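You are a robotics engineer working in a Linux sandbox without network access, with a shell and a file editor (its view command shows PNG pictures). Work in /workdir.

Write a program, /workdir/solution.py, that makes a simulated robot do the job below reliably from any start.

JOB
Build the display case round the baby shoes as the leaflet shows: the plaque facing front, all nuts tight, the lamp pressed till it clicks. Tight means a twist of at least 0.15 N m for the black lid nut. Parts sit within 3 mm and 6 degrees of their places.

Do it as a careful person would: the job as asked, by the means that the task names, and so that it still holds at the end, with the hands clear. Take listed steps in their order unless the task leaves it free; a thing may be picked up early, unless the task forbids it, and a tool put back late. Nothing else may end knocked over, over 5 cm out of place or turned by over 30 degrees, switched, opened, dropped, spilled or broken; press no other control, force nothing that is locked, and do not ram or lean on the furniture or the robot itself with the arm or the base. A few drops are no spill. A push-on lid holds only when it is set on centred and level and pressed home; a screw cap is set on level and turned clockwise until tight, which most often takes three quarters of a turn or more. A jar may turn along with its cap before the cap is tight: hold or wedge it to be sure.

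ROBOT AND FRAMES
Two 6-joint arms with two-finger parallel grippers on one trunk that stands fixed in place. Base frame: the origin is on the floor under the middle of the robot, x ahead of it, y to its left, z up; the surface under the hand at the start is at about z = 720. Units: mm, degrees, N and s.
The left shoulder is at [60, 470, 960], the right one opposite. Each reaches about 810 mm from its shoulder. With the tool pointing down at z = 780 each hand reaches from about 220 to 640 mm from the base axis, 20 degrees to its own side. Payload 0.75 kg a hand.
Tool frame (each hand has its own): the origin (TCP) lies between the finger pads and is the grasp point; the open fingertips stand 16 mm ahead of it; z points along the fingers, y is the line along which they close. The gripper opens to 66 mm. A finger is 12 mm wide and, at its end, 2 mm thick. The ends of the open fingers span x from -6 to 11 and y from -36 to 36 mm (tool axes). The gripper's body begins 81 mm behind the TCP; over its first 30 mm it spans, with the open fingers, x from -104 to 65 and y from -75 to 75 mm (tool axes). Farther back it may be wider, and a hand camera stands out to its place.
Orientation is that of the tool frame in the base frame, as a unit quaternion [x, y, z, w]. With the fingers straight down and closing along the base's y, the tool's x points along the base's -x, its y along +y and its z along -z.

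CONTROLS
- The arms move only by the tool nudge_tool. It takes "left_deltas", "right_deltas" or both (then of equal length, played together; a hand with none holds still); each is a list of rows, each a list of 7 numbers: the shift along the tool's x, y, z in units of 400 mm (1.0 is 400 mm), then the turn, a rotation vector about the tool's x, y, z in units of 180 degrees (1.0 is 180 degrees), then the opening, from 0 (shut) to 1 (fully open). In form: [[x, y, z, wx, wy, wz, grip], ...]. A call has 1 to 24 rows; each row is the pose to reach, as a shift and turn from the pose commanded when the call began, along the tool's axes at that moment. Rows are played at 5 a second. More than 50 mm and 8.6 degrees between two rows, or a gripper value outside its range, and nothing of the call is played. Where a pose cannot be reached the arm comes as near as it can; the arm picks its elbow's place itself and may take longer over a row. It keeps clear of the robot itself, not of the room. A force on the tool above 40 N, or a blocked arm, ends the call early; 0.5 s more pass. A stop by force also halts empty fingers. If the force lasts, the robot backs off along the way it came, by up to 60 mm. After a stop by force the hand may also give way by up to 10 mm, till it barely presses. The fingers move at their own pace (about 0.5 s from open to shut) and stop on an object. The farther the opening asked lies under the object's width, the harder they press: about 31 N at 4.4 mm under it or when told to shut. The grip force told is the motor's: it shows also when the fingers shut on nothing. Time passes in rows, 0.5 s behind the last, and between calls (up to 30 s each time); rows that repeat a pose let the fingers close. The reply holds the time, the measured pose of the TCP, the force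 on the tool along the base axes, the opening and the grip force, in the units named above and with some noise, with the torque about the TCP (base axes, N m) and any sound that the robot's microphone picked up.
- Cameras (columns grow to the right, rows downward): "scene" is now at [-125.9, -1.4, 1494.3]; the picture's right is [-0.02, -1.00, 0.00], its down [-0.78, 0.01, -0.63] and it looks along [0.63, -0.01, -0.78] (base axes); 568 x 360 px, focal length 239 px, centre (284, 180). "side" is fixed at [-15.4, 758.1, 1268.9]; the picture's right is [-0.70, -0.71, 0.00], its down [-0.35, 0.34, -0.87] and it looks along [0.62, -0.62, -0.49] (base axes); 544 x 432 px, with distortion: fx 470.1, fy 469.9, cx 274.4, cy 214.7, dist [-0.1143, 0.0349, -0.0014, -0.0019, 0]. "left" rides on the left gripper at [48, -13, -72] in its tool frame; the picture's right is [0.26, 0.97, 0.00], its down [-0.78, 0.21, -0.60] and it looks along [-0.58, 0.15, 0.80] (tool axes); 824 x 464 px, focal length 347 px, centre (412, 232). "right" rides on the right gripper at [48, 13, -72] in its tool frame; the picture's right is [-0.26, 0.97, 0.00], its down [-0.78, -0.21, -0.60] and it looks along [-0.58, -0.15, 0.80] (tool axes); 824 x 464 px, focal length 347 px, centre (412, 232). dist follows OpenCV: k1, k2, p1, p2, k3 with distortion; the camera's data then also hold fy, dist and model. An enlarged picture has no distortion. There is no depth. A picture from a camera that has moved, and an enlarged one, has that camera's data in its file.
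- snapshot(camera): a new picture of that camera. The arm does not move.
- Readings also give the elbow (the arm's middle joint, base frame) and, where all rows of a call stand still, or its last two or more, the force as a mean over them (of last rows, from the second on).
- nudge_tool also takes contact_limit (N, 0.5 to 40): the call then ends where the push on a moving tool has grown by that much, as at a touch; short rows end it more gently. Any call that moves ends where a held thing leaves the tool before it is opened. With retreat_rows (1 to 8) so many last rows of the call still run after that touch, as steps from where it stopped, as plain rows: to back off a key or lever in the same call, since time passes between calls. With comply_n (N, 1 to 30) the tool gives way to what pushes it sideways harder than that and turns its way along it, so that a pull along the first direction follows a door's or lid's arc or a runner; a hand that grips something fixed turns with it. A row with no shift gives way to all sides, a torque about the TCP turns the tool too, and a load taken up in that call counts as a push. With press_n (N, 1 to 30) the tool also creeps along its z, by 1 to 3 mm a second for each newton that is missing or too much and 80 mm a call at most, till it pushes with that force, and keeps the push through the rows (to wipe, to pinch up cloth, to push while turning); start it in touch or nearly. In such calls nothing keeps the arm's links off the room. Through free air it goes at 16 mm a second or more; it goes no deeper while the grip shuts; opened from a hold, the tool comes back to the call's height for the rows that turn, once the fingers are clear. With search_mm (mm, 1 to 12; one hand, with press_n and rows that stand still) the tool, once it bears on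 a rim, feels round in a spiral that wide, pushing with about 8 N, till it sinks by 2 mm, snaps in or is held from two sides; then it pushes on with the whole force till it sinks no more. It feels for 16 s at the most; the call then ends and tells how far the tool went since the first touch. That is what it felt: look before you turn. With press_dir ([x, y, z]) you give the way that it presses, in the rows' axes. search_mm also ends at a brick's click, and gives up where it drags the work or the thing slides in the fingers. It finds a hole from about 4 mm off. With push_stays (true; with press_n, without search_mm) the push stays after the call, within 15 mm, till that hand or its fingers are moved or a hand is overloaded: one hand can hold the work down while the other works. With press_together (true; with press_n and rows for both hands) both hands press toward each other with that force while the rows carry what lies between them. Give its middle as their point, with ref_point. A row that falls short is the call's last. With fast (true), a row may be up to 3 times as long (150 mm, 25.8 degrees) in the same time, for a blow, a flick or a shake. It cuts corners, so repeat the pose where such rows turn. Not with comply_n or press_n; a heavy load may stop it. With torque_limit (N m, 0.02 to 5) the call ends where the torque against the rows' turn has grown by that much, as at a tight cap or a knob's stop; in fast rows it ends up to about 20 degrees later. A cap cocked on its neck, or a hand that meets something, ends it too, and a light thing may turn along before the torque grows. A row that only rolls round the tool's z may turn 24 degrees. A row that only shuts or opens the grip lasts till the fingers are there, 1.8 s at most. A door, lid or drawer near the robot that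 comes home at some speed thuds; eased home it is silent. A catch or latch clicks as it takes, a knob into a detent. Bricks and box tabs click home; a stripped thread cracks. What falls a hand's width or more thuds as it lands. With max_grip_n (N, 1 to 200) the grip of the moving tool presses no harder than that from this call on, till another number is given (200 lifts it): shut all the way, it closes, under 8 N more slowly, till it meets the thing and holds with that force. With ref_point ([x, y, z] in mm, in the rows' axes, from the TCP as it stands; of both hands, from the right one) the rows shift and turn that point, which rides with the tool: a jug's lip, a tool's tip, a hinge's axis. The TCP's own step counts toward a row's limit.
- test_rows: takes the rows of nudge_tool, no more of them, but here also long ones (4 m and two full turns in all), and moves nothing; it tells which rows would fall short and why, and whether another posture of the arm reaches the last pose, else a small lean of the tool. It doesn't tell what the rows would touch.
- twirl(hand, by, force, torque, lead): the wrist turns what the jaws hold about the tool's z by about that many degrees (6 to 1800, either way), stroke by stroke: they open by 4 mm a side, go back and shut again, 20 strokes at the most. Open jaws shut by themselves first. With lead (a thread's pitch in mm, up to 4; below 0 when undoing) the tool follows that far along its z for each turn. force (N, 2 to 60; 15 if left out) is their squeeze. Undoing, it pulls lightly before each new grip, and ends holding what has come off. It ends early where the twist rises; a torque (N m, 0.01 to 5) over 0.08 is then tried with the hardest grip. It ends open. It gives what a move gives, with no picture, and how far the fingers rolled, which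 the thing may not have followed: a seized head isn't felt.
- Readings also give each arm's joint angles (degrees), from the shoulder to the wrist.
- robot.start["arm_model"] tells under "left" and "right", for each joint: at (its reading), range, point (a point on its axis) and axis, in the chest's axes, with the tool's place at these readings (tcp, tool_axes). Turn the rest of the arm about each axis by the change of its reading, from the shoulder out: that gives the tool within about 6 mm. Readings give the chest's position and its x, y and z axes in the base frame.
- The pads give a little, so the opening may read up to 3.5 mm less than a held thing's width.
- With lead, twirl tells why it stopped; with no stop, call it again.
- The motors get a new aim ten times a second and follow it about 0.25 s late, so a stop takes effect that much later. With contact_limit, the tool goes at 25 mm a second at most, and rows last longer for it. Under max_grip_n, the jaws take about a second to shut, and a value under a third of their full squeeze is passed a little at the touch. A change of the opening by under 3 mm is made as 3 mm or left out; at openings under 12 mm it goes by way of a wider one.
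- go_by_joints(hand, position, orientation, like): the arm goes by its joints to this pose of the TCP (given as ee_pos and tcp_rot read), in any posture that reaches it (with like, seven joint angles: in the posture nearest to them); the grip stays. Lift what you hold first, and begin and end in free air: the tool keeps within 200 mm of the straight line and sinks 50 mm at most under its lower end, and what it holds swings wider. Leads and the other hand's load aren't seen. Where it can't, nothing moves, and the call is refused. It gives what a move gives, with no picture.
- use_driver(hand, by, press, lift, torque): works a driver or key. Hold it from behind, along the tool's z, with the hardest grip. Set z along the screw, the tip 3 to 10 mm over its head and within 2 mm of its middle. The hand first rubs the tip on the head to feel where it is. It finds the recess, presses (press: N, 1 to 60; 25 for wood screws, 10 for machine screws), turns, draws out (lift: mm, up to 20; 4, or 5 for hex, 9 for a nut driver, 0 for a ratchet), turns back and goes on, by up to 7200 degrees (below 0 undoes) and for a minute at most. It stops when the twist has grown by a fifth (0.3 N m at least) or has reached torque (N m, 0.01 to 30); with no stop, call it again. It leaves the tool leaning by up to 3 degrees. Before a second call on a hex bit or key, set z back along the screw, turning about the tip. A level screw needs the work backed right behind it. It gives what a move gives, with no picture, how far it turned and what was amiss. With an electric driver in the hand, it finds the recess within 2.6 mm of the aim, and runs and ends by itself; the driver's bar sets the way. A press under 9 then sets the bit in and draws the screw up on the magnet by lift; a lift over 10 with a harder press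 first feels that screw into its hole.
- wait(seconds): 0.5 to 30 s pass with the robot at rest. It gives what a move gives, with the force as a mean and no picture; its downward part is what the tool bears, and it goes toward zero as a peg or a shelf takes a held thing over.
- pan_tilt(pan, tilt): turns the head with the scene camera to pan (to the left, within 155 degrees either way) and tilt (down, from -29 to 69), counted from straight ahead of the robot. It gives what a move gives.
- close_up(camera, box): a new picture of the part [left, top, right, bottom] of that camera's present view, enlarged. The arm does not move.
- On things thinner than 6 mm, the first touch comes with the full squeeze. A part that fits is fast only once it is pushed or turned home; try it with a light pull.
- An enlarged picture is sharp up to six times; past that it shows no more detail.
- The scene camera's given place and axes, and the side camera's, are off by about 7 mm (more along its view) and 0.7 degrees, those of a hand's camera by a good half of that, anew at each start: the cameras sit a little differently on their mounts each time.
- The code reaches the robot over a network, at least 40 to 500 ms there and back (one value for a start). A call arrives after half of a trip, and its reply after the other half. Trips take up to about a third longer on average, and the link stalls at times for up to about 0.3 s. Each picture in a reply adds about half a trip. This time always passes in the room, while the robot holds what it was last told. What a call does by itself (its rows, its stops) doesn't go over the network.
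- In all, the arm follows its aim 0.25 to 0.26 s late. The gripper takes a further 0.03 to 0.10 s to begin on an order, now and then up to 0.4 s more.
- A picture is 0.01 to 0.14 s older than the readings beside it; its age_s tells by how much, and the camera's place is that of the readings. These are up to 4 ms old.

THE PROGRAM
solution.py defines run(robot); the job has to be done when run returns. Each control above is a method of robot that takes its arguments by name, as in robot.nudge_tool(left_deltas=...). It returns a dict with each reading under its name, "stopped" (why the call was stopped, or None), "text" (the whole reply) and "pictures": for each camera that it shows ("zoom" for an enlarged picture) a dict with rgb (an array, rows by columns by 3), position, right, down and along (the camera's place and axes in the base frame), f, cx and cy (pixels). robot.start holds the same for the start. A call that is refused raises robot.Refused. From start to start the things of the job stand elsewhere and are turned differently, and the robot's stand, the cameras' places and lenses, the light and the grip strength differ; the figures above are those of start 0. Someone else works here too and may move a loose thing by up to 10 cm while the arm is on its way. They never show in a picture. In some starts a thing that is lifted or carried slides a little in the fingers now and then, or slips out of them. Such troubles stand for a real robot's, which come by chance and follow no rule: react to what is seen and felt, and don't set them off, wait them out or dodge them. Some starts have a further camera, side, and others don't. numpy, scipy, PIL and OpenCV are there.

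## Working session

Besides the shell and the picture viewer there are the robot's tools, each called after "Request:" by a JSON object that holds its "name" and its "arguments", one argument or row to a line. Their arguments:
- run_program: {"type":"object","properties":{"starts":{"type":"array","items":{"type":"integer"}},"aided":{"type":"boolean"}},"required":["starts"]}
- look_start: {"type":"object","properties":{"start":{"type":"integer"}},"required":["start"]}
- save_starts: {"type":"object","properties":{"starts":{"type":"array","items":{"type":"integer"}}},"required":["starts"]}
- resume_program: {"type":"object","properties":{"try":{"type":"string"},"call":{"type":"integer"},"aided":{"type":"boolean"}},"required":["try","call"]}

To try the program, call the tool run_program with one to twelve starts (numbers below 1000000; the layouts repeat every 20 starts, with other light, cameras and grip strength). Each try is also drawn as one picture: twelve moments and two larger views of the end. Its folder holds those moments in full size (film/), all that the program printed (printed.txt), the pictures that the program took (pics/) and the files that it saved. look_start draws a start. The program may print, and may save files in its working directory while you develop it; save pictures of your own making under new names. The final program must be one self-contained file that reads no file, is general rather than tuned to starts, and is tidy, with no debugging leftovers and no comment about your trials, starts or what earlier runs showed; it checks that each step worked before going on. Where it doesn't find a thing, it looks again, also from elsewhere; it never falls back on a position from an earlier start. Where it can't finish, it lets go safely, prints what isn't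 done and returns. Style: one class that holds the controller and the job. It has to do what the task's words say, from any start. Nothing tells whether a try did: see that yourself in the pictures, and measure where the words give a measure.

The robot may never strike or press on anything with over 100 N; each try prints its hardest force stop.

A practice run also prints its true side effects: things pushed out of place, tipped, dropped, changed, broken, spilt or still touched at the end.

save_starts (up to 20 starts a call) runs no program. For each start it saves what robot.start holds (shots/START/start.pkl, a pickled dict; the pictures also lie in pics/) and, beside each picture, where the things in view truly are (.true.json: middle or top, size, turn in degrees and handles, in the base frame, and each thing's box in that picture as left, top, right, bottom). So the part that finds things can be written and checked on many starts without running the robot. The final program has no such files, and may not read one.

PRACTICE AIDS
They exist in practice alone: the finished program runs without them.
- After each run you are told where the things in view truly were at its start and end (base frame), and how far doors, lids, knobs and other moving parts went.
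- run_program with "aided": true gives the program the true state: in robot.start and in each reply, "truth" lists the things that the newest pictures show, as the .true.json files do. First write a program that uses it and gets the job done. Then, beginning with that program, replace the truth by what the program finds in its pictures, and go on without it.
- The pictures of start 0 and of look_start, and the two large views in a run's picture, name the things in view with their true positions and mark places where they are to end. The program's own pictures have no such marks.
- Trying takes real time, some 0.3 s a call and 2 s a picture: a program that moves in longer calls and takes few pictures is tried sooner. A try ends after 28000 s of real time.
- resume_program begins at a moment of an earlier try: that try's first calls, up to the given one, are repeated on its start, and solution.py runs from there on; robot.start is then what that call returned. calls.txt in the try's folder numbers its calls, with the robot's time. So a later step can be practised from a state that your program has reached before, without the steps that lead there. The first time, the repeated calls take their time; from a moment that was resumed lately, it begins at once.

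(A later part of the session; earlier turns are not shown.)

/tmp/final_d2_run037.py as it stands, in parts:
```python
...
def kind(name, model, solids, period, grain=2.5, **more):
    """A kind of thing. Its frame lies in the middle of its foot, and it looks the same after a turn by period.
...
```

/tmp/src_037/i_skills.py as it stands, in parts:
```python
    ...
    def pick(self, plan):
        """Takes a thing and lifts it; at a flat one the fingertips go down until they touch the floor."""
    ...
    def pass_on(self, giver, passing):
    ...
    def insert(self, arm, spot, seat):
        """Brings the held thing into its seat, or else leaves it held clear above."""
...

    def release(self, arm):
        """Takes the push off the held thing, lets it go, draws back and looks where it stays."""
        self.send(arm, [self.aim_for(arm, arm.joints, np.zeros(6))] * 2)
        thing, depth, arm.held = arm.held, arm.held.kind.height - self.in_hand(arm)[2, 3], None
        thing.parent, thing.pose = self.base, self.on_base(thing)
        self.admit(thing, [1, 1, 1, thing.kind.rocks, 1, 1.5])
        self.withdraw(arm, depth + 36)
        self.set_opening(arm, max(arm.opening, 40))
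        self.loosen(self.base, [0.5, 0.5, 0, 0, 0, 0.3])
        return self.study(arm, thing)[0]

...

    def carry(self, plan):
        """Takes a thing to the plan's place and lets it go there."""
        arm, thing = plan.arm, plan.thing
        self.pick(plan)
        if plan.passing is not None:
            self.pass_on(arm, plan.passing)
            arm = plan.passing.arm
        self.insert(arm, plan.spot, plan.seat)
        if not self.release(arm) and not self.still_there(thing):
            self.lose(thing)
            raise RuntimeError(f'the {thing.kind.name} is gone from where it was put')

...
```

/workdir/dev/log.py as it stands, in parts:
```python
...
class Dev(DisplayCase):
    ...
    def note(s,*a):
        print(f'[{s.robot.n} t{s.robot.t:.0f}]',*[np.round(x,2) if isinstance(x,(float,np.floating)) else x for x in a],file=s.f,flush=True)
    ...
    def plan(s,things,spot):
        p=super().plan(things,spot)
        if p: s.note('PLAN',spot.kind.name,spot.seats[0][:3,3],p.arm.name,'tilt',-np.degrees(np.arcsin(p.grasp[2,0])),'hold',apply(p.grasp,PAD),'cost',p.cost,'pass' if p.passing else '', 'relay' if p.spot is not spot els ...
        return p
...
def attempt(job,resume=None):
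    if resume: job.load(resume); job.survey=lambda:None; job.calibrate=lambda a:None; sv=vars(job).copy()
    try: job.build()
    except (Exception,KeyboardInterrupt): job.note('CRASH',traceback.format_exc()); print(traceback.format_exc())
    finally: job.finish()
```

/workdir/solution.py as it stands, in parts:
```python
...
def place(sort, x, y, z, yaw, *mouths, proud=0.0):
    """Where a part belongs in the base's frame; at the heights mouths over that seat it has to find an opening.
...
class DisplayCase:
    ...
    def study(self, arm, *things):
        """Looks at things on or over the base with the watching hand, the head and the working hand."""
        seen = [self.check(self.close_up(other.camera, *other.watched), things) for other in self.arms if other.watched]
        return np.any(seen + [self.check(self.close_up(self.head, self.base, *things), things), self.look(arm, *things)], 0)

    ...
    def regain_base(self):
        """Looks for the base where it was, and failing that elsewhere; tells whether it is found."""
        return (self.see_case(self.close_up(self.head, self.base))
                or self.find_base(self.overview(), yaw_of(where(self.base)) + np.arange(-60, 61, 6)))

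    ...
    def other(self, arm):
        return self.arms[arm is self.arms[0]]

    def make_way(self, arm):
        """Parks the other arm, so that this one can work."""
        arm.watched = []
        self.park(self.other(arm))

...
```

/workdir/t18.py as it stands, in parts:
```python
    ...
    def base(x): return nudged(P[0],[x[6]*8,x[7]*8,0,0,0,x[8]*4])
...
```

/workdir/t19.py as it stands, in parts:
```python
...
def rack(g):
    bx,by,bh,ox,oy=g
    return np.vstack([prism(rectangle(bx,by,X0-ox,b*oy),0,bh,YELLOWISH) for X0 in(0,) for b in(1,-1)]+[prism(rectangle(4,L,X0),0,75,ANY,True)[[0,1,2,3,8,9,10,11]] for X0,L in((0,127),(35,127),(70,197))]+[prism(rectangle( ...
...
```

View /tmp/s.jpg

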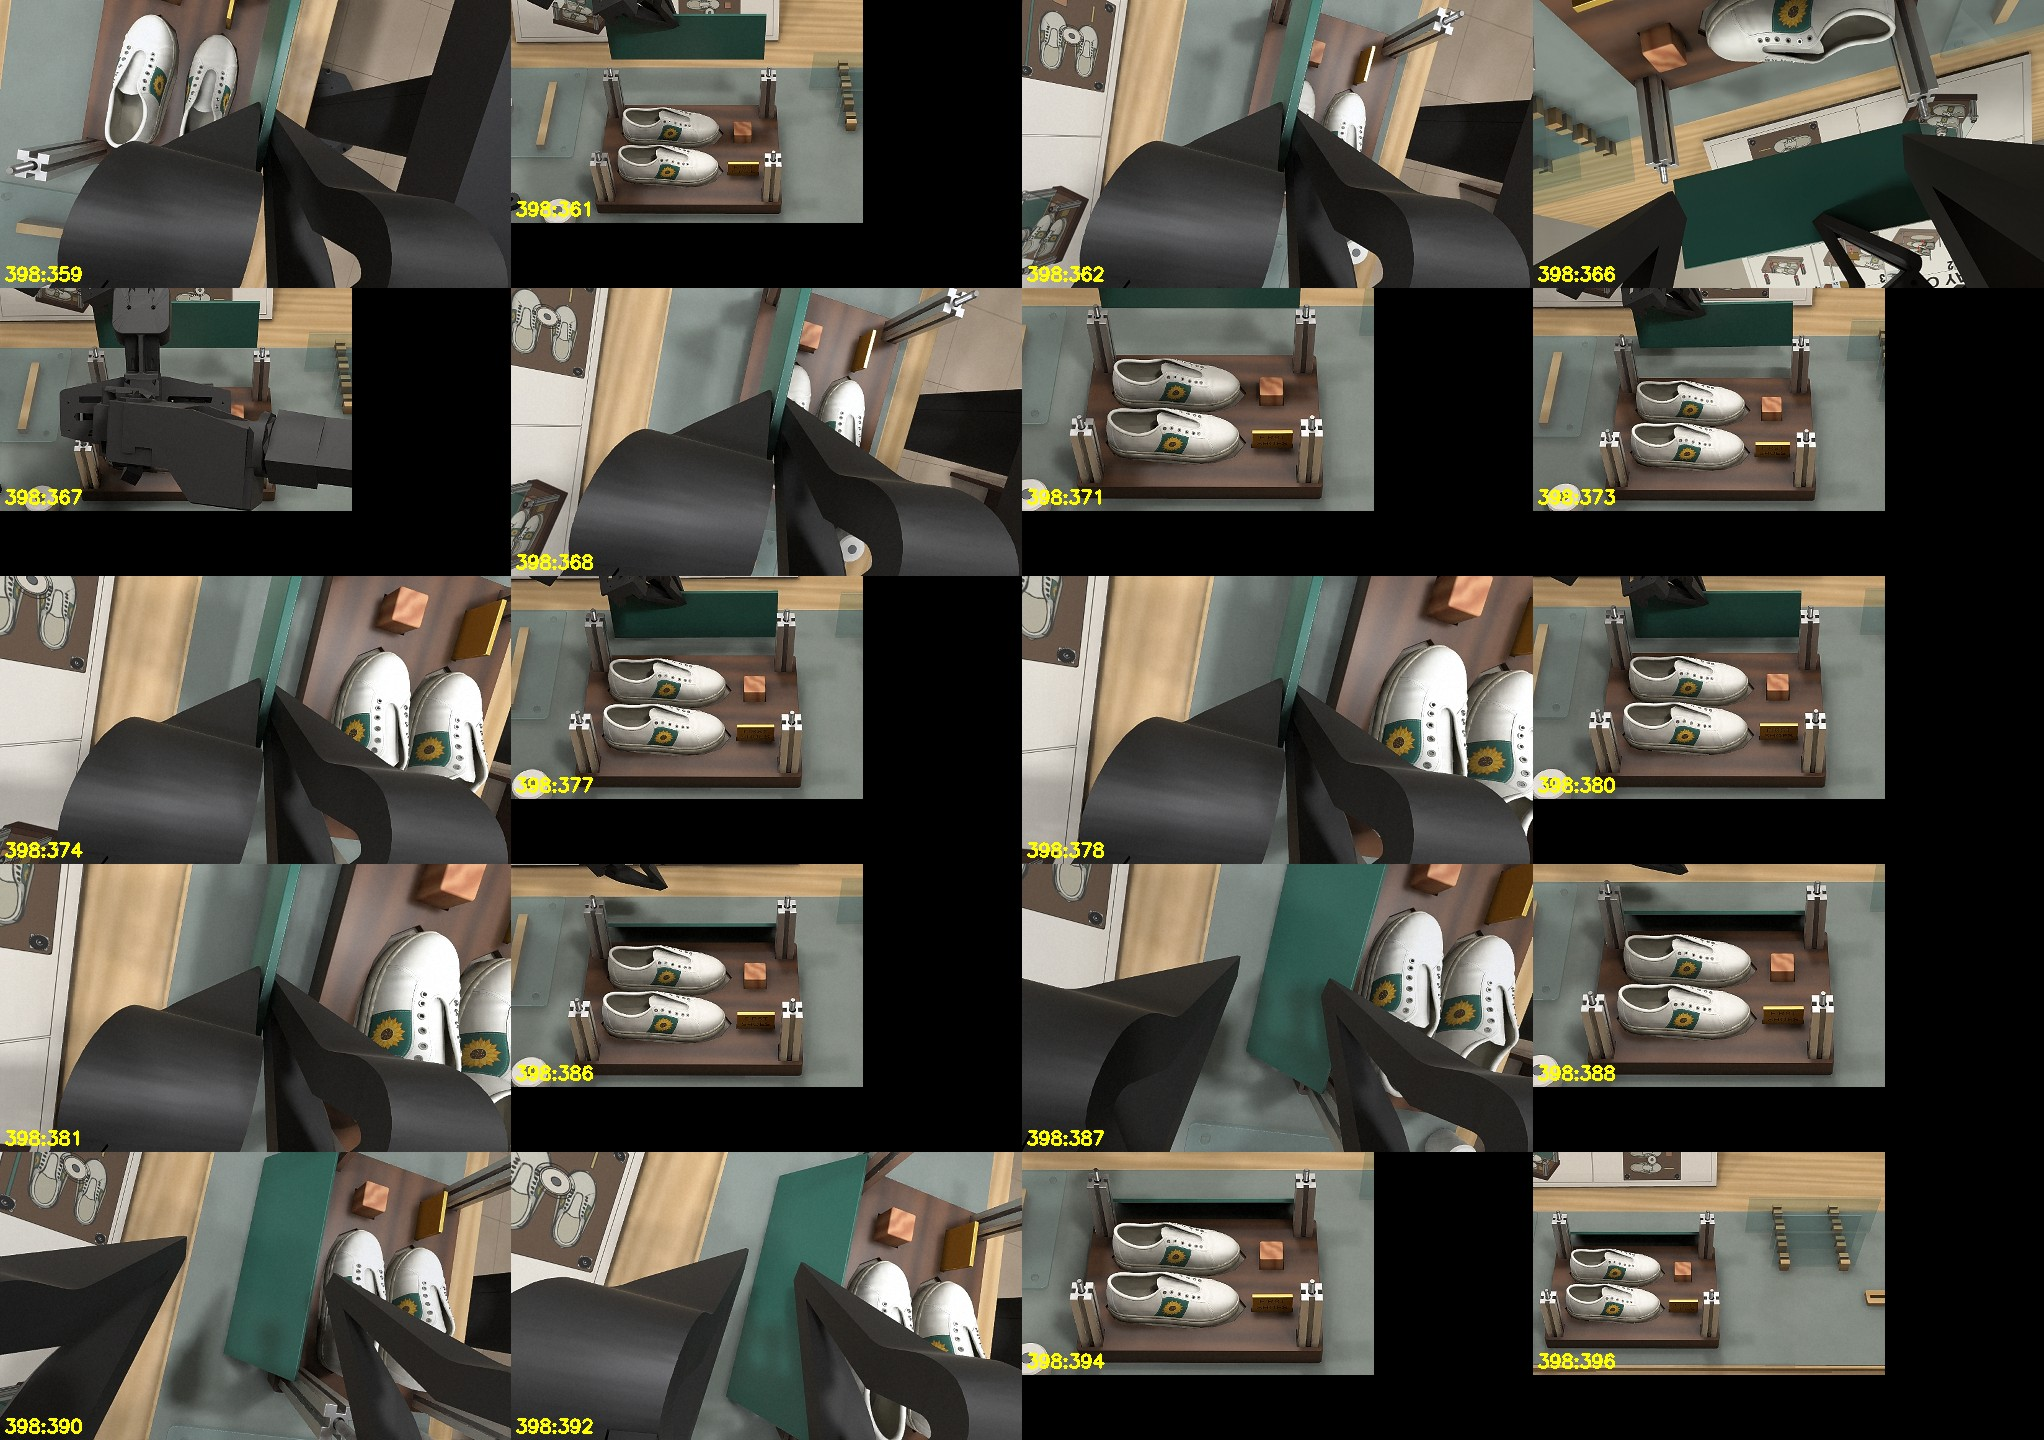

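```bash
cd /workdir; sed -n 793,972p solution.py; sed -n 1111,1129p solution.py; sed -n 1303,1322p solution.py; sed -n 1516,1545p solution.py; grep -l "base is not where" runs/*/printed.txt; grep -n "base.seen\|\.seen" solution.py; grep -n "def measure" -r src; ls dev
```

```text
        return slopes

    def sight(self, view, thing, model=None):
        """Fits a thing to a picture, starting from what the filter expects."""
        sort, to_camera = thing.kind, inverse(where(view.camera))
        start, slopes = to_camera @ where(thing), self.slopes(view.camera, thing)
        ray = inverse(start)[:3, 3]
        edge_on = model is None and sort.pane and abs(unit(ray)[1]) < 0.3
        model = sort.profile if edge_on else sort.model if model is None else model
        roughness = 0.35 / np.ptp(model[:, :3], axis=0).max()
        blind = np.array([edge_on, False, edge_on, False, edge_on, sort.period == 0])
        slopes[blind] = 0
        prior = slopes @ self.doubt @ slopes.T + np.diag(np.where(blind, 1.0, [0.15] * 3 + [roughness / DEG] * 3)) ** 2
        prior[:3, :3] += np.outer(ray, ray) * roughness ** 2
        solids = np.vstack([self.obstacles(thing, opaque=True)]
                           + [self.arm_solids(arm, arm.camera is not view.camera) for arm in self.arms if thing.parent is not arm.tool])
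        fit = fit_edges(view, model, start, prior, apply(to_camera, solids), sort.faint)
        fit.slopes, fit.prior, fit.edge_on = slopes, prior, edge_on
        fit.good = fit.match > (0.5 if edge_on else sort.good) and fit.support > 8
        return fit

    def gain(self, fit):
        return self.doubt @ fit.slopes.T @ np.linalg.inv(fit.prior)

    def believe(self, fit):
        gain = self.gain(fit)
        change = gain @ fit.step
        self.doubt += np.diag((0.03 * change) ** 2) - gain @ (fit.prior - fit.doubt) @ gain.T
        self.doubt = (self.doubt + self.doubt.T) / 2
        for item in self.nodes:
            item.pose = nudged(item.pose, change[item.slot])

    def observe(self, view, thing, loose=None, errors=None, model=None):
        """Corrects the filter by a thing in a picture; tells whether it was there.

        The node loose may have shifted by about errors, which is believed only where it fits the picture clearly better.
        """
        fit = self.sight(view, thing, model)
        if loose is not None and fit.match < 0.8:
            before = self.doubt.copy()
            self.loosen(loose, errors)
            other = self.sight(view, thing, model)
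            if other.good and other.match > fit.match + 0.12 and other.support > fit.support + 2:
                fit = other
            else:
                self.doubt = before
        if fit.good:
            self.believe(fit)
        return fit.good

    # ------------------------------------------------------------ what stands in the room

    def obstacles(self, without=None, opaque=False):
        """The solids of all things but one; with opaque only those that can hide something."""
        solids = [NOTHING]
        for thing in self.things:
            if thing is not without and not (opaque and (thing.kind.clear or thing is self.mat)):
                solids.append(apply(where(thing), thing.kind.solids))
        if not opaque:
            solids += self.stands + [TABLE_TOP, TRUNK, apply(where(self.mat), LEAFLET)]
        return np.vstack(solids)

    def arm_solids(self, arm, whole):
        solids = apply(where(arm.tool), hand_solids(arm.gap, -arm.side))
        forearm = apply(where(arm.seats[2]), block((70, 70, FOREARM + 60), low=-30))
        return np.vstack([solids, forearm]) if whole else solids[:4]

    def snapshot(self, camera, box=None):
        reply = self.robot.snapshot(camera=camera.name) if box is None else self.robot.close_up(camera=camera.name, box=box)
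        view = as_view(reply['pictures'][camera.name if box is None else 'zoom'])
        view.camera = camera
        return view

    def close_up(self, camera, *things):
        """A camera's enlarged picture of these things."""
        corners = np.vstack([apply(where(thing), thing.kind.solids) for thing in things]).reshape(-1, 3)
        pixels = project(camera.lens, apply(inverse(where(camera)), corners))
        size = np.array(camera.lens.image.shape[1::-1], float)
        tile = size * np.clip(np.max((np.ptp(pixels, axis=0) + 8) / size), 1 / 6, 1)
        corner = np.clip((pixels.min(0) + pixels.max(0) - tile) / 2, 0, size - tile)
        return self.snapshot(camera, np.r_[corner, corner + tile].tolist())

    def turn_head(self, pan):
        self.robot.pan_tilt(pan=pan, tilt=52)
        head = node(None, shift(), name='scene')
        head.lens = self.snapshot(head)
        head.pose = head.lens.pose
        self.head = self.admit(head, [7, 7, 10, 0.7, 0.7, 0.7])

    def overview(self):
        """A fine picture of the whole table from the head, with the arms out of the way."""
        for arm in self.arms:
            self.park(arm)
        whole = self.snapshot(self.head)
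        size = np.array(whole.image.shape[1::-1], float)
        tile = size * whole.f / 1000
        corners = np.clip(pixels_of(whole, [[215, 640, TABLE], [215, -640, TABLE], [720, 0, TABLE + 90]]), 1, size - 1)
        low, high = corners.min(0), corners.max(0)
        starts = [np.linspace(low[k], high[k] - tile[k], int(np.ceil((high[k] - low[k]) / tile[k]))) for k in (0, 1)]
        view = mosaic(whole, [self.snapshot(self.head, np.r_[corner, corner + tile].tolist()) for corner in itertools.product(*starts)])
        view.camera = self.head
        return view

    def placed(self, sort=None):
        return [spot for step in self.steps for spot in step if spot.thing is not None and (sort is None or spot.kind is sort)]

    def base_model(self):
        filled = {tuple(spot.seats[0, :2, 3]) for spot in self.placed()}
        return np.vstack(BASE.body + [rows for middle, rows in BASE.hollows.items() if middle not in filled])

    def see_case(self, view):
        """Corrects the filter by the base and its posts; the head, which sees all of it, tells whether it has been pushed."""
        if view.camera is self.head:
            self.base.seen = self.observe(view, self.base, self.base, [4, 4, 0, 0, 0, 2], self.base_model())
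            return self.base.seen
        return any([self.observe(view, self.base, model=self.base_model())] + [self.observe(view, spot.thing) for spot in self.placed(POST)])

    def follow_turn(self, view, arm):
        """Looks for a pane that has swung far in the fingers, or the lid that has rolled between them, and believes a plainly better fit."""
        thing, usual = arm.held, self.sight(view, arm.held)
        if usual.edge_on or usual.match > 0.6:
            return
        item, axis, angles = (arm.grip, Y, range(-26, 27, 13)) if thing.kind.pane else (thing, Z, (-10, 0, 10))
        pose, before, fits = item.pose, self.doubt.copy(), []
        self.loosen(arm.grip, SLIDE * [2, 0, 2, 0, 1, 0])
        self.loosen(thing, [0, 0, 0, 0, 0, 4 * (item is thing)])
        for angle in angles:
            item.pose = pose @ spin(axis, angle)
            fits.append((self.sight(view, thing), item.pose))
        fit, item.pose = max(fits, key=lambda entry: entry[0].support)
        if fit.good and fit.match > usual.match + 0.15 and fit.support > usual.support + 12:
            self.believe(fit)
            print(f'The {thing.kind.name} has turned in the fingers.')
        else:
            item.pose, self.doubt = pose, before

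    def check(self, view, things):
        """Corrects the filter by a picture; tells for each thing whether it was there.

        A held thing may have slid in the fingers, but the head is too far away to tell that of a small one.
        """
        self.see_case(view)
        holders = {id(arm.held): arm for arm in self.arms if arm.held and not (view.camera is self.head and arm.held.kind.tumbles)}
        seen = [self.observe(view, thing, holders[id(thing)].grip, SLIDE) if id(thing) in holders
                else self.observe(view, thing, thing if thing.parent is None else None, [4, 4, 2.5, 2, 2, 6]) for thing in things]
        for thing in things:
            if id(thing) in holders and (thing.kind.pane or thing.kind is LID):
                self.follow_turn(view, holders[id(thing)])
        return np.array(seen, bool)

    def look(self, arm, *things):
        return self.check(self.snapshot(arm.camera), things)

    def study(self, arm, *things):
        """Looks at things on or over the base with the watching hand, the head and the working hand."""
        seen = [self.check(self.close_up(other.camera, *other.watched), things) for other in self.arms if other.watched]
        return np.any(seen + [self.check(self.close_up(self.head, self.base, *things), things), self.look(arm, *things)], 0)

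    def picture_of(self, points, sides):
        """A picture of these points from the hand that can see them best from one of these sides, or None."""
        stand = self.vantage(self.arms, points, sides)
        if stand is None:
            return None
        self.make_way(stand.arm)
        stand.arm.opening = OPEN
        self.travel(stand.arm, stand.pose)
        return self.snapshot(stand.arm.camera)

    def still_there(self, thing):
        """Looks at a thing once more: with the head while the arms are out of the way, and then with a hand from the side."""
        for arm in self.arms:
            self.park(arm)
        if self.check(self.close_up(self.head, self.base, thing), [thing])[0]:
            return True
        at = where(thing)
        view = self.picture_of(apply(at, thing.kind.solids[0]), [Z + at[:3, 1], Z - at[:3, 1]])
        return view is not None and self.check(view, [thing])[0]

    # ------------------------------------------------------------ finding things

    def find_base(self, view, yaws):
        """Looks all over the table for the base with what stands on it; tells whether it is there."""
        parts = [moved(spot.kind.mark, spot.seats[0]) for sort in (POST, LID, NUT) for spot in self.placed(sort)]
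        last, model, fits = self.base.pose, np.vstack([self.base_model()] + parts), []
        view.pose = where(view.camera)
        for pose in likely_poses(view, model, BASE.grain, [(250, -350), (700, 350)], TABLE + MAT_HEIGHT + BASE_HEIGHT, yaws, 3):
            self.base.pose = pose
            fits.append((self.sight(view, self.admit(self.base, [8, 8, 0.1, 0.03, 0.03, 4]), model), pose))
        fit, pose = max(fits, key=lambda entry: entry[0].match)
        self.base.pose = pose if fit.good else last
        if fit.good:
            self.believe(fit)
        return fit.good

    def regain_base(self):
        """Looks for the base where it was, and failing that elsewhere; tells whether it is found."""
        return (self.see_case(self.close_up(self.head, self.base))
                or self.find_base(self.overview(), yaw_of(where(self.base)) + np.arange(-60, 61, 6)))

            self.loosen(arm.grip, [0.4, 0, 0.4, 0, 1, 0])

    def park(self, arm):
        pose = shift(300, 520 * arm.side, 1020) @ DOWN
        if self.mat is None:
            self.jump(arm, pose)
        elif not arm.parked:
            self.travel(arm, pose)
        arm.parked, arm.watched = True, []

    def other(self, arm):
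        return self.arms[arm is self.arms[0]]

    def make_way(self, arm):
        """Parks the other arm, so that this one can work."""
        arm.watched = []
        self.park(self.other(arm))

    # ------------------------------------------------------------ choosing hand and grasp

        return best

    def vantage(self, arms, points, sides, worker=None):
        """The hand and pose from which these points are best seen, as nearly as may be from one of these sides, or None.

        It keeps away from the arm worker and from the room under it.
        """
        obstacles, best, limit = self.obstacles(), None, 12.0
        busy = NOTHING if worker is None else self.arm_solids(worker, True)
        screens = np.vstack([self.obstacles(worker and worker.held, opaque=True), busy])
        busy = np.vstack([busy - depth * Z for depth in (0, 55, 110)])
        options = np.array(list(itertools.product(range(0, 360, 15), range(-15, 61, 15), (230, 290, 350))))
        for arm in arms:
            lens, ray = arm.camera.pose[:3, 3], arm.camera.pose[:3, :3] @ unit([0, -0.3, 1])
            poses = np.array([frame(points.mean(0)) @ spin(Z, yaw) @ spin(Y, -tilt) @ DOWN @ frame(-lens - distance * ray)
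                              for yaw, tilt, distance in options])
            costs = self.strain(arm, poses) + options[:, 2] / 200 + 6 * (1 + np.min(poses[:, :3, :3] @ ray @ unit(sides).T, 1))
            if worker is not None:
                costs[(wrist_of(poses)[:, 1] - wrist_of(where(worker.tool))[1]) * arm.side < 80] = np.inf
            for index in np.argsort(costs):
                if costs[index] >= limit:
                    break
                hand, eye = apply(poses[index], hand_solids(OPEN, -arm.side)), apply(poses[index], lens)
                cost = costs[index] + 4 * hidden(points - eye, screens - eye).mean()
                if cost < limit and clearance(hand, obstacles, 30) >= 30 and clearance(hand, busy, 45) >= 45:
                    limit, best = cost, Record(arm=arm, pose=poses[index])
        return best

    # ------------------------------------------------------------ taking things

runs/022_start291/printed.txt
runs/031_start353/printed.txt
runs/037_start398/printed.txt
906:            self.base.seen = self.observe(view, self.base, self.base, [4, 4, 0, 0, 0, 2], self.base_model())
907:            return self.base.seen
1755:        if spot.mouths and not self.base.seen:
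src/i_skills.py:214:    def measure(self, arm, spot):
ck.py
ctl.py
end027.txt
end031.txt
end033.txt
end034.txt
ends.py
fake.py
hops.py
lean.py
lean2.py
log.py
mv.py
ovs.py
ovw.py
r1.py
r2.py
r3.py
r4.py
r5.py
replay.py
sheet.py
showfit.py
stiff.py
strip.py
strokes.py
sub.py
test_fall.py
test_letter.py
test_plan.py
test_survey.py
test_survey2.py
thr.py
tol.py
track.py
```

```bash
cd /workdir && cat runs/022_start291/printed.txt | grep -i "setback\|built\|done" | head; cat runs/031_start353/printed.txt | grep -i "setback\|built\|done" | head; echo ---; cat dev/r1.py; echo ---; cat dev/r5.py; echo ---; cat dev/r4.py | head -60; echo ---; cat build.py; sed -n 285,314p runs/037_start398/calls.txt | tr '\n' ';'; sed -n 210,220p src/i_skills.py; nproc; uptime
```

```text
Setback: the base is not where it was.
Setback: the post is not where it was.
The display case is built.
Setback: the base is not where it was.
The display case is built.
---
DROPS={
 284:[('plaque',1,25,None,10,(-20,140)),('lid',1,0,None,-12,(4,-3))],
 286:[('shoe',2,20,X,30,(0,0)),('short pane',1,0,None,-14,(0,0))],
 288:[('green panel',1,0,None,-14,(0,8)),('short pane',2,0,None,-20,(0,-14))],
 290:[('plaque',1,-25,None,10,(-10,100)),('long pane',1,0,None,-14,(0,0))],
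 291:[('post',2,8,Z,0,(30,-50))],
 296:[('plaque',1,-25,None,10,(-30,80))],
}
def run(robot):
    Dev.drops=DROPS.get(int(os.getcwd().split('start')[-1]) if 'start' in os.getcwd() else 0,())
    attempt(Dev(robot))
---
def run(robot):
    pics={c:robot.snapshot(camera=c)['pictures'][c] for c in ('left','right','scene')}
    r=robot.wait(seconds=0.5)
    robot.start.update({k:v for k,v in r.items() if k!='pictures'}); robot.start['pictures']=pics
    Dev.upto=2
    attempt(Dev(robot))
---
class Probe(Dev):
    on=False; k=0
    def shot(s,label,arm):
        r=s.robot.close_up(camera='scene',box=s.box); s.k+=1
        cv2.imwrite(f'ov/p{s.k:03d}_{label}.png',r['pictures']['zoom']['rgb'][...,::-1])
        pad=apply(where(arm.tool),PAD)-apply(where(s.base)@s.spot.seats[0],[0,0,8.5+s.spot.rest])
        s.note('PROBE',s.k,label,'pad',pad,'F',arm.reply[arm.name+'_force'],'gap',arm.gap,'yaxis',where(arm.tool)[:2,1])
    def tighten(s,spot):
        if not hasattr(s,'box'):
            px=project(s.head.lens,apply(inverse(where(s.head))@where(s.base),[[0,0,40]]))[0]; size=np.array([568,360])/5.5
            s.box=np.r_[px-size/2,px+size/2].tolist()
        s.on,s.spot=True,spot
        try: super().tighten(spot)
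        finally: s.on=False
    m=0
    def squeeze(s,arm,sort,grasp,force=200):
        if s.on:
            s.m+=1
            if s.m>2:
                goal=where(s.spot.thing)@grasp@shift(y=3*(-1)**s.m); s.follow(arm,[goal]); s.follow(arm,[goal])
            if s.m>6: force=200
            s.shot('before',arm); s.note('FORCE',force)
        ok=super().squeeze(arm,sort,grasp,force)
        if s.on: s.shot('shut',arm); s.shut=True
        return ok
    def follow(s,arm,poses,learn=True,**o):
        if not(s.on and 'torque_limit' in o): return super().follow(arm,poses,learn,**o)
        r=super().follow(arm,poses,learn,**o); s.shot('turn',arm)
        return r
    def set_opening(s,arm,opening,**o):
        r=super().set_opening(arm,opening,**o)
        if s.on and opening and getattr(s,'shut',0): s.shot('open',arm); s.shut=False
        return r
def run(robot):
    job=Probe(robot); job.load('/workdir/runs/024_start323/ck697.pkl'); job.survey=lambda:None; job.calibrate=lambda a:None; job.clear_site=lambda:None
    job.upto=14
    for a in job.arms: job.take_readings(a,robot.start)
    a=job.arms[1]; job.park(a)
    for label,seq in[(n,[(66,{}),(0,dict(max_grip_n=n)),(33,{}),(0,{}),(66,dict(max_grip_n=200))]) for n in(8,12,18)]:
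        for o,k in seq:
            t=job.robot.t; a.opening=o; job.send(a,[a.command],**k); job.note('GRIP',label,o,'dt',job.robot.t-t,a.gap,a.reply['right_grip_force'])
    a.parked=True
    attempt(job)
---
import glob,sys,re
tail=sys.argv[1:]
src=''.join(open(f).read() for f in sorted(glob.glob('src/[a-z]_*.py')))
if not tail: src=''.join(l for l in src.splitlines(True) if not l.lstrip().startswith('self.note('))+open('src/z_run.txt').read()
for t in tail: src+='\n\n'+open(t).read()
compile(src,'solution.py','exec'); open('solution.py','w').write(src); print(len(src.splitlines()),'lines')
        rise = height - self.offset(arm.held, seat)[2]
        if rise > 6:
            self.move(arm, self.within_reach(arm, shift(z=rise) @ where(arm.tool)), pace=8, learn=False)

    def measure(self, arm, spot):
        """Looks at the held thing and its place."""
        self.study(arm, *[guide.thing for guide in spot.guides], arm.held)
        if spot.mouths and not self.base.seen:
            raise RuntimeError('the base is not where it was')

    def hover(self, arm, spot, seat, height):
2
 00:06:33 up 22:31,  0 users,  load average: 0.23, 0.30, 0.37
```

```bash
cd /workdir && rm -rf /tmp/src_037b && cp -r src /tmp/src_037b && python3 - <<'E'
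import re,glob
p='src/i_skills.py'; s=open(p).read()
old='''        """Looks at the held thing and its place."""
        self.study(arm, *[guide.thing for guide in spot.guides], arm.held)
        if spot.mouths and not self.base.seen:
'''
new='''        """Looks at the held thing and its place, and once more without the watching hand where that may hide the base."""
        things = [guide.thing for guide in spot.guides] + [arm.held]
        self.study(arm, *things)
        if not self.base.seen and self.other(arm).watched:
            self.make_way(arm)
            self.study(arm, *things)
        if spot.mouths and not self.base.seen:
'''
assert old in s; s=s.replace(old,new)
old='''    def release(self, arm):
'''
new='''    def insist(self, arm, spot, seat, retries):
        """Inserts the held thing; after a setback it keeps hold of it, looks for the base and tries again."""
        for _ in range(retries):
            try:
                return self.insert(arm, spot, seat)
            except RuntimeError as error:
                if arm.held is None:
                    raise
                print(f'Setback: {error}.')
                self.make_way(arm)
                self.regain_base()
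        return self.insert(arm, spot, seat)

    def release(self, arm):
'''
assert s.count(old)==1; s=s.replace(old,new); open(p,'w').write(s)
for p in glob.glob('src/*.py'):
    s=open(p).read()
    if 'def carry(self' in s:
        i=s.index('    def carry(self'); print(p); print(s[i:i+900])
E
cat dev/log.py | head -120; grep -n "watched" solution.py; for d in runs/037_start*; do echo $d $(stat -c %y $d/printed.txt | cut -c12-19) $(stat -c %w $d | cut -c12-19); done
```

```text
src/i_skills.py
    def carry(self, plan):
        """Takes a thing to the plan's place and lets it go there."""
        arm, thing = plan.arm, plan.thing
        self.pick(plan)
        if plan.passing is not None:
            self.pass_on(arm, plan.passing)
            arm = plan.passing.arm
        self.insert(arm, plan.spot, plan.seat)
        if not self.release(arm) and not self.still_there(thing):
            self.lose(thing)
            raise RuntimeError(f'the {thing.kind.name} is gone from where it was put')

    def park_thing(self, plan):
        self.carry(plan)
        self.level(plan.thing, plan.seat)
        self.leave_loose(plan.thing)

    def clear_site(self):
        """Moves the small parts that the case would wall in."""
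        for thing in self.loose_things(NUT, LAMP):
            if self.walled_in(thing) and (plan := self.escape_plan(thing)):
                self.note('ESCAPE', 
import pickle,time,os,traceback
np.set_printoptions(precision=1,suppress=True,linewidth=220)
class Spy:
    def __init__(s,robot,job): s.r,s.job,s.n,s.t=robot,job,0,0; s.start=robot.start; s.Refused=robot.Refused
    def __getattr__(s,name):
        def call(**kw):
            if getattr(s.job,'open_from',None):
                k,g=s.job.open_from; s.job.open_from=None
                for rows in (v for n,v in kw.items() if n.endswith('deltas')):
                    for row in rows[k:]: row[6]=g
            r=getattr(s.r,name)(**kw); s.n+=1; s.t=r.get('time_s',s.t)
            extra={k:v for k,v in kw.items() if k not in('left_deltas','right_deltas','position','orientation','press_dir','camera','box')}
            if name not in('snapshot','close_up'):
                txt=' | '.join(l for l in r['text'].splitlines() if l.strip() and 'joints allow' not in l and not l.startswith(('time_s','left_','right_','chest','head pan')))
                if r['stopped'] or 'heard' in r['text'] or 'out of reach' in r['text']: s.job.note('   CALL',name,extra,'stopped',r['stopped'],txt[:500])
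            return r
        return call
_fit=fit_edges
def fit_edges(view,model,*a,**k):
    Dev.used=model; return _fit(view,model,*a,**k)
class Dev(DisplayCase):
    def __init__(s,robot):
        s.f=open('log.txt','w'); os.makedirs('ov',exist_ok=True); s.robot=Spy(robot,s); s.cur=None; s.kept=[]; s.moves=[]
        if 'scene' not in robot.start.get('pictures',{}): robot.start['pictures']=pickle.load(open('/workdir/shots/0/start.pkl','rb'))['pictures']
        super().__init__(s.robot)
    def note(s,*a):
        print(f'[{s.robot.n} t{s.robot.t:.0f}]',*[np.round(x,2) if isinstance(x,(float,np.floating)) else x for x in a],file=s.f,flush=True)
    def snapshot(s,camera,box=None):
        v=super().snapshot(camera,box); v.n=s.robot.n; return v
    def sight(s,view,thing,model=None):
        f=super().sight(view,thing,model); f.view,f.thing,f.model=view,thing,s.used; s.last=f; return f
    def believe(s,fit): s.last=fit; super().believe(fit)
    def observe(s,view,thing,loose=None,errors=None,model=None):
        start=inverse(where(view.camera))@where(thing)
        ok=super().observe(view,thing,loose,errors,model); f=s.last
        if f.shown>0: s.note('     see',view.camera.name,thing.kind.name,'ok' if ok else 'NO',f'm{f.match:.2f} n{f.shown:.0f}',f.step,'sd',np.sqrt(np.diag(f.doubt)))
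        if hasattr(view,'n') and f.shown>0:
            to=inverse(where(view.camera))
            solids=apply(to,np.vstack([s.obstacles(thing,True)]+[s.arm_solids(a,a.camera is not view.camera) for a in s.arms if thing.parent is not a.tool]))
            if s.cur is None or s.cur[0] is not view: s.cur=(view,np.ascontiguousarray(view.image[...,::-1]))
            im=s.cur[1]
            for u in visible_samples(view,f.model,f.pose,solids,5).pixels.round().astype(int): im[u[1]:u[1]+2,u[0]:u[0]+2]=((0,255,0) if thing is s.base else (255,255,0)) if ok else (0,0,255)
            cv2.putText(im,str(view.n),(4,20),0,.7,(255,0,255),2); cv2.imwrite(f'ov/{view.n:04d}.jpg',im,[1,85])
            s.kept.append(dict(n=view.n,f=view.f,centre=view.centre,name=thing.kind.name,start=start,prior=f.prior,pose=f.pose,ok=ok,match=f.match,solids=solids.astype(np.float32),held=any(a.held is thing for a in s.arms),cam=view.camera.name,gap=[a.gap for a in s.arms],tool=[to@where(a.tool) for a in s.arms]))
        return ok
    def plan(s,things,spot):
        p=super().plan(things,spot)
        if p: s.note('PLAN',spot.kind.name,spot.seats[0][:3,3],p.arm.name,'tilt',-np.degrees(np.arcsin(p.grasp[2,0])),'hold',apply(p.grasp,PAD),'cost',p.cost,'pass' if p.passing else '', 'relay' if p.spot is not spot else '')
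        return p
    def follow(s,arm,poses,learn=True,**o):
        q0,tr=arm.joints.copy(),arm.trim.copy(); r=super().follow(arm,poses,learn,**o)
        s.moves.append(dict(n=s.robot.n,arm=arm.name,q0=q0,want=s.joints_for(arm,poses[-1]),prev=s.joints_for(arm,poses[-2]) if len(poses)>1 else q0,got=arm.joints.copy(),aim=backward(arm.shoulder,arm.command),trim=tr,learn=learn,miss=where(arm.tool)[:3,3]-poses[-1][:3,3],k=len(poses),held=arm.held and arm.held.kind.name,F=r[arm.name+'_force'],M=r[arm.name+'_torque'],step=arm.in_step))
        return r
    def save(s):
        class P(pickle.Pickler):
            def persistent_id(_,o): return next((k for k,v in globals().items() if v is o),None) if isinstance(o,Record) and hasattr(o,'period') else None
        for a in s.arms: a.reply={k:v for k,v in a.reply.items() if k!='pictures'}
        P(open(f'ck{s.robot.n}.pkl','wb')).dump(({k:v for k,v in vars(s).items() if k not in('f','robot','cur','kept','last','moves','steps','survey','calibrate','clear_site')},[[(p.thing,p.done,p.rest) for p in st] for st in s.steps],s.robot.n))
    def load(s,path):
        class U(pickle.Unpickler):
            def persistent_load(_,k): return globals()[k]
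        d,th,s.robot.n=U(open(path,'rb')).load(); vars(s).update(d)
        for t in s.things+s.lost: vars(t).setdefault('known',True); vars(t).setdefault('askew',False); vars(t).setdefault('home',None); vars(t).setdefault('seen',True)
        for st,t in zip(s.steps,th):
            for p,x in zip(st,sorted(t,key=lambda x:x[0] is not None and x[0].kind is PLAQUE)): p.thing,p.done,p.rest=x
    def finish(s):
        pickle.dump(s.moves,open('moves.pkl','wb'))
        pickle.dump(s.kept,open('kept.pkl','wb')); s.note('END cpu',time.process_time())
    def persist(s,work,*a,**k):
        if work!=s.complete: return super().persist(work,*a,**k)
        spot=a[0]
        if spot.done or [p is spot for st in s.steps for p in st].index(True)>=s.upto: return
        s.save()
        try: super().persist(work,*a,tries=5)
        except RuntimeError as e:
            s.note('FAIL',e)
            if not s.go_on: raise
            s.free_hands(); s.things=[t for t in s.things if not(t.kind is spot.kind and t.parent is None and t.home is not None)]; s.lost=[t for t in s.lost if t.kind is not spot.kind]
    drops=(); slips={}; fuse=None; upto=99; go_on=False
    def attach(s,arm,thing,grasp):
        super().attach(arm,thing,grasp); name=thing.kind.name
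        s.grips=getattr(s,'grips',[])+[name]; s.fuse=s.slips.get((name,s.grips.count(name)))
    def send(s,arm,aims,**o):
        if arm.held is not None and s.fuse is not None:
            if len(aims)>=s.fuse:
                thing,k=arm.held,s.fuse; s.fuse=arm.held=None; s.open_from=(k-1,min(1,(arm.gap+9)/66))
                super().send(arm,aims[:k+1]); arm.opening=arm.gap; s.note('DROP',thing.kind.name,where(thing)[:3,3],where(thing)[:3,2]); s.lose(thing); raise RuntimeError('dropped on purpose')
            s.fuse-=len(aims)
        return super().send(arm,aims,**o)
    def pick(s,plan):
        super().pick(plan)
        if s.robot.n>2100: raise KeyboardInterrupt
        s.picked=getattr(s,'picked',[])+[plan.thing.kind.name]
        for name,nth,tilt,axis,rise,aside in s.drops:
            if name==plan.thing.kind.name and s.picked.count(name)==nth:
                if axis is Z: s.base.pose=shift(*aside)@s.base.pose@spin(Z,tilt); s.note('DROP base belief'); continue
                arm=plan.arm; at=where(arm.tool); p=shift(*aside,rise)@frame(at[:3,3])@(spin(Y,tilt)@frame(turn=at[:3,:3]) if axis is None else frame(turn=at[:3,:3])@spin(axis,tilt))
                s.move(arm,s.within_reach(arm,p)); s.note('DROP',name,where(plan.thing)[:3,3],where(plan.thing)[:3,2])
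                arm.held=None; s.set_opening(arm,min(66,arm.gap+(3 if plan.thing.kind.pane else 40))); s.lose(plan.thing); raise RuntimeError('dropped on purpose')
def attempt(job,resume=None):
    if resume: job.load(resume); job.survey=lambda:None; job.calibrate=lambda a:None; sv=vars(job).copy()
    try: job.build()
    except (Exception,KeyboardInterrupt): job.note('CRASH',traceback.format_exc()); print(traceback.format_exc())
    finally: job.finish()
760:                     command=None, in_step=False, opening=OPEN, trim=np.zeros((2, 6)), parked=False, watched=[], shunned=[])
948:        seen = [self.check(self.close_up(other.camera, *other.watched), things) for other in self.arms if other.watched]
1311:        arm.parked, arm.watched = True, []
1318:        arm.watched = []
1672:        for guide in self.other(arm).watched[1:]:
1685:            other.watched = [pane] + guides
runs/037_start388 00:01:04 23:19:57
runs/037_start390 23:56:04 23:19:28
runs/037_start398 23:30:21 23:19:55
runs/037_start399 23:56:47 23:19:54
runs/037_start401 00:01:20 23:19:29
runs/037_start403 00:00:43 23:20:24
runs/037_start404 23:56:02 23:20:23
runs/037_start406 00:02:39 23:20:26
runs/037_start408 23:59:39 23:19:55
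runs/037_start409 23:58:40 23:19:30
runs/037_start414 23:57:55 23:20:23
runs/037_start420 00:00:02 23:19:28
```

```bash
cd /workdir && python3 - <<'E'
p='src/i_skills.py'; s=open(p).read()
old='''        """Takes a thing to the plan's place and lets it go there."""
        arm, thing = plan.arm, plan.thing
        self.pick(plan)
        if plan.passing is not None:
            self.pass_on(arm, plan.passing)
            arm = plan.passing.arm
        self.insert(arm, plan.spot, plan.seat)
'''
new='''        """Takes a thing to the plan's place and lets it go there; a pane that has changed hands may not get back to its rack."""
        arm, thing = plan.arm, plan.thing
        self.pick(plan)
        if plan.passing is not None:
            self.pass_on(arm, plan.passing)
            arm = plan.passing.arm
        self.insist(arm, plan.spot, plan.seat, 2 if thing.kind.pane and plan.passing is not None else 0)
'''
assert s.count(old)==1; open(p,'w').write(s.replace(old,new))
E
cat > dev/r6.py <<'E'
class Probe(Dev):
    upto=10; raised=False; forced=()
    def hover(s,arm,spot,seat,height):
        if spot.kind.pane and s.other(arm).watched and not s.raised:
            s.raised=True; s.note('FORCED raise'); raise RuntimeError('a setback made on purpose')
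        return super().hover(arm,spot,seat,height)
    def study(s,arm,*things):
        r=super().study(arm,*things)
        if arm.held is not None and arm.held.kind.pane and s.other(arm).watched and arm.held.kind.name not in s.forced:
            s.forced+=(arm.held.kind.name,); s.note('FORCED unseen; was',s.base.seen); s.base.seen=False
        return r
def run(robot):
    attempt(Probe(robot))
E
python3 build.py dev/log.py dev/r1.py && (timeout 100 python3 dev/fake.py -100 -100 3 2>&1 | tail -3); python3 build.py dev/log.py dev/r6.py
```

```text
2181 lines
[1253 t1463]   press 20 [-17.3  -7.6  35.6   2.6  -3.6   0.3] [0, 0, 0] clicks 5
[1258 t1477] END cpu 43.1
The display case is built.
2183 lines
```

Request:
{"name": "run_program", "arguments": {
  "starts": [398]
}}

```text
start 398: the program ran to its end; ended at 666 s after 524 calls; force stops 0; side effects: none; picture: runs/038_start398/film.png
truly, at the start (base frame, mm): baby shoe middle [453.0, -185.0, 754.0], turned -90.0 degrees; baby shoe middle [375.0, -185.0, 754.0], turned -90.0 degrees; cedar cube middle [510.0, -334.0, 742.0], turned 21.0 degrees; brass plaque middle [448.0, -315.0, 746.0], turned -90.0 degrees; grooved corner post middle [595.0, 140.0, 771.0], turned -90.0 degrees; grooved corner post middle [595.0, 80.0, 771.0], turned -90.0 degrees; grooved corner post middle [595.0, 20.0, 771.0], turned -90.0 degrees; grooved corner post middle [595.0, -40.0, 771.0], turned -90.0 degrees; green back panel middle [618.0, -220.0, 768.0], turned -90.0 degrees; long clear pane middle [583.0, -220.0, 768.0], turned -90.0 degrees; short clear pane middle [548.0, -220.0, 768.0], turned -90.0 degrees; short clear pane middle [513.0, -220.0, 768.0], turned -90.0 degrees; clear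 case lid middle [528.0, 330.0, 751.0], turned -90.0 degrees; black lid nut middle [367.0, 459.0, 736.0], turned 21.0 degrees; black lid nut middle [383.0, 398.0, 736.0], turned 100.0 degrees; black lid nut middle [365.0, 352.0, 736.0], turned 19.0 degrees
truly, at the end (base frame, mm): baby shoe middle [415.0, 76.0, 772.0], turned -90.0 degrees; baby shoe middle [479.0, 77.0, 772.0], turned -91.0 degrees; cedar cube middle [477.0, -21.0, 756.0], turned -90.0 degrees; brass plaque middle [412.0, -21.0, 760.0], turned -90.0 degrees; grooved corner post middle [518.0, 155.0, 788.0], turned -180.0 degrees; grooved corner post middle [378.0, -55.0, 788.0], turned -180.0 degrees; grooved corner post middle [378.0, 155.0, 788.0], turned -90.0 degrees; grooved corner post middle [518.0, -55.0, 788.0], turned 0.0 degrees; green back panel middle [518.0, 50.0, 790.0], turned -90.0 degrees; long clear pane middle [583.0, -220.0, 768.0], turned -90.0 degrees; short clear pane middle [548.0, -220.0, 768.0], turned -90.0 degrees; short clear pane middle [449.0, 155.0, 790.0], turned 180.0 degrees; clear case lid middle [528.0, 330.0, 751.0], turned -90.0 degrees; black lid nut middle [367.0, 459.0, 736.0], turned 21.0 degrees; black lid nut middle [383.0, 398.0, 736.0], turned 101.0 degrees; black lid nut middle [365.0, 352.0, 736.0], turned 19.0 degrees
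Setback: the post slipped out of the fingers.
Setback: a setback made on purpose.
Not done: short pane, long pane, lid, nut, nut, nut, nut, lamp.
```

```bash
cd /workdir && python3 build.py && cp solution.py /tmp/final_e.py && diff /tmp/final_d2.py solution.py; grep -n "FORCED\|PLAN green\|PLAN short\|FAIL\|CRASH\|END" runs/038_start398/log.txt; for r in 033 034 036 037 038; do for d in $(ls -d runs/${r}_start* | head -3); do echo $d calls $(wc -l < $d/calls.txt) born $(stat -c %w $d | cut -c12-19) end $(stat -c %y $d/printed.txt | cut -c12-19) p500 $(stat -c %y $(ls $d/pics/5[0-9][0-9]_*.png | head -1) | cut -c12-19); done; done
```

```text
2054 lines
1753,1754c1753,1758
<         """Looks at the held thing and its place."""
<         self.study(arm, *[guide.thing for guide in spot.guides], arm.held)
---
>         """Looks at the held thing and its place, and once more without the watching hand where that may hide the base."""
>         things = [guide.thing for guide in spot.guides] + [arm.held]
>         self.study(arm, *things)
>         if not self.base.seen and self.other(arm).watched:
>             self.make_way(arm)
>             self.study(arm, *things)
1795a1800,1812
>     def insist(self, arm, spot, seat, retries):
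>         """Inserts the held thing; after a setback it keeps hold of it, looks for the base and tries again."""
>         for _ in range(retries):
>             try:
>                 return self.insert(arm, spot, seat)
>             except RuntimeError as error:
>                 if arm.held is None:
>                     raise
>                 print(f'Setback: {error}.')
>                 self.make_way(arm)
>                 self.regain_base()
>         return self.insert(arm, spot, seat)
> 
1856c1873
<         """Takes a thing to the plan's place and lets it go there."""
---
>         """Takes a thing to the plan's place and lets it go there; a pane that has changed hands may not get back to its rack."""
1862c1879
<         self.insert(arm, plan.spot, plan.seat)
---
>         self.insist(arm, plan.spot, plan.seat, 2 if thing.kind.pane and plan.passing is not None else 0)
290:[327 t450] PLAN green panel [70.  0.  0.] right tilt -40.0 hold [-15.    0.   59.9] cost 5.71  
312:[345 t479] FORCED raise
349:[377 t506] PLAN green panel [70.  0.  0.] right tilt -15.0 hold [-45.    0.   58.5] cost 5.6 pass 
407:[409 t548] FORCED unseen; was False
487:[449 t580] PLAN short pane [  0. 105.   0.] right tilt -40.0 hold [-45.    0.   59.9] cost 5.05 pass 
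539:[482 t629] FORCED unseen; was True
606:[524 t666] END cpu 57.87
runs/033_start364 calls 1211 born 19:12:05 end 19:59:12 p500 00:00:00
runs/033_start365 calls 1078 born 19:13:01 end 19:58:06 p500 00:00:00
runs/033_start366 calls 1252 born 19:12:04 end 20:03:31 p500 00:00:00
runs/034_start372 calls 1177 born 20:27:02 end 21:19:43 p500 00:00:00
runs/034_start376 calls 1100 born 20:27:35 end 21:17:29 p500 00:00:00
runs/034_start377 calls 1097 born 20:27:01 end 21:15:27 p500 00:00:00
runs/036_start387 calls 1145 born 21:54:05 end 22:41:35 p500 00:00:00
runs/036_start388 calls 1602 born 21:54:38 end 23:07:58 p500 00:00:00
runs/036_start389 calls 1111 born 21:55:12 end 22:42:12 p500 00:00:00
runs/037_start388 calls 1132 born 23:19:57 end 00:01:04 p500 00:00:00
runs/037_start390 calls 1079 born 23:19:28 end 23:56:04 p500 00:00:00
runs/037_start398 calls 456 born 23:19:55 end 23:30:21 p500
runs/038_start398 calls 524 born 00:09:06 end 00:19:44 p500 00:00:00ls: cannot access 'runs/037_start398/pics/5[0-9][0-9]_*.png': No such file or directory
stat: missing operand
Try 'stat --help' for more information.
```

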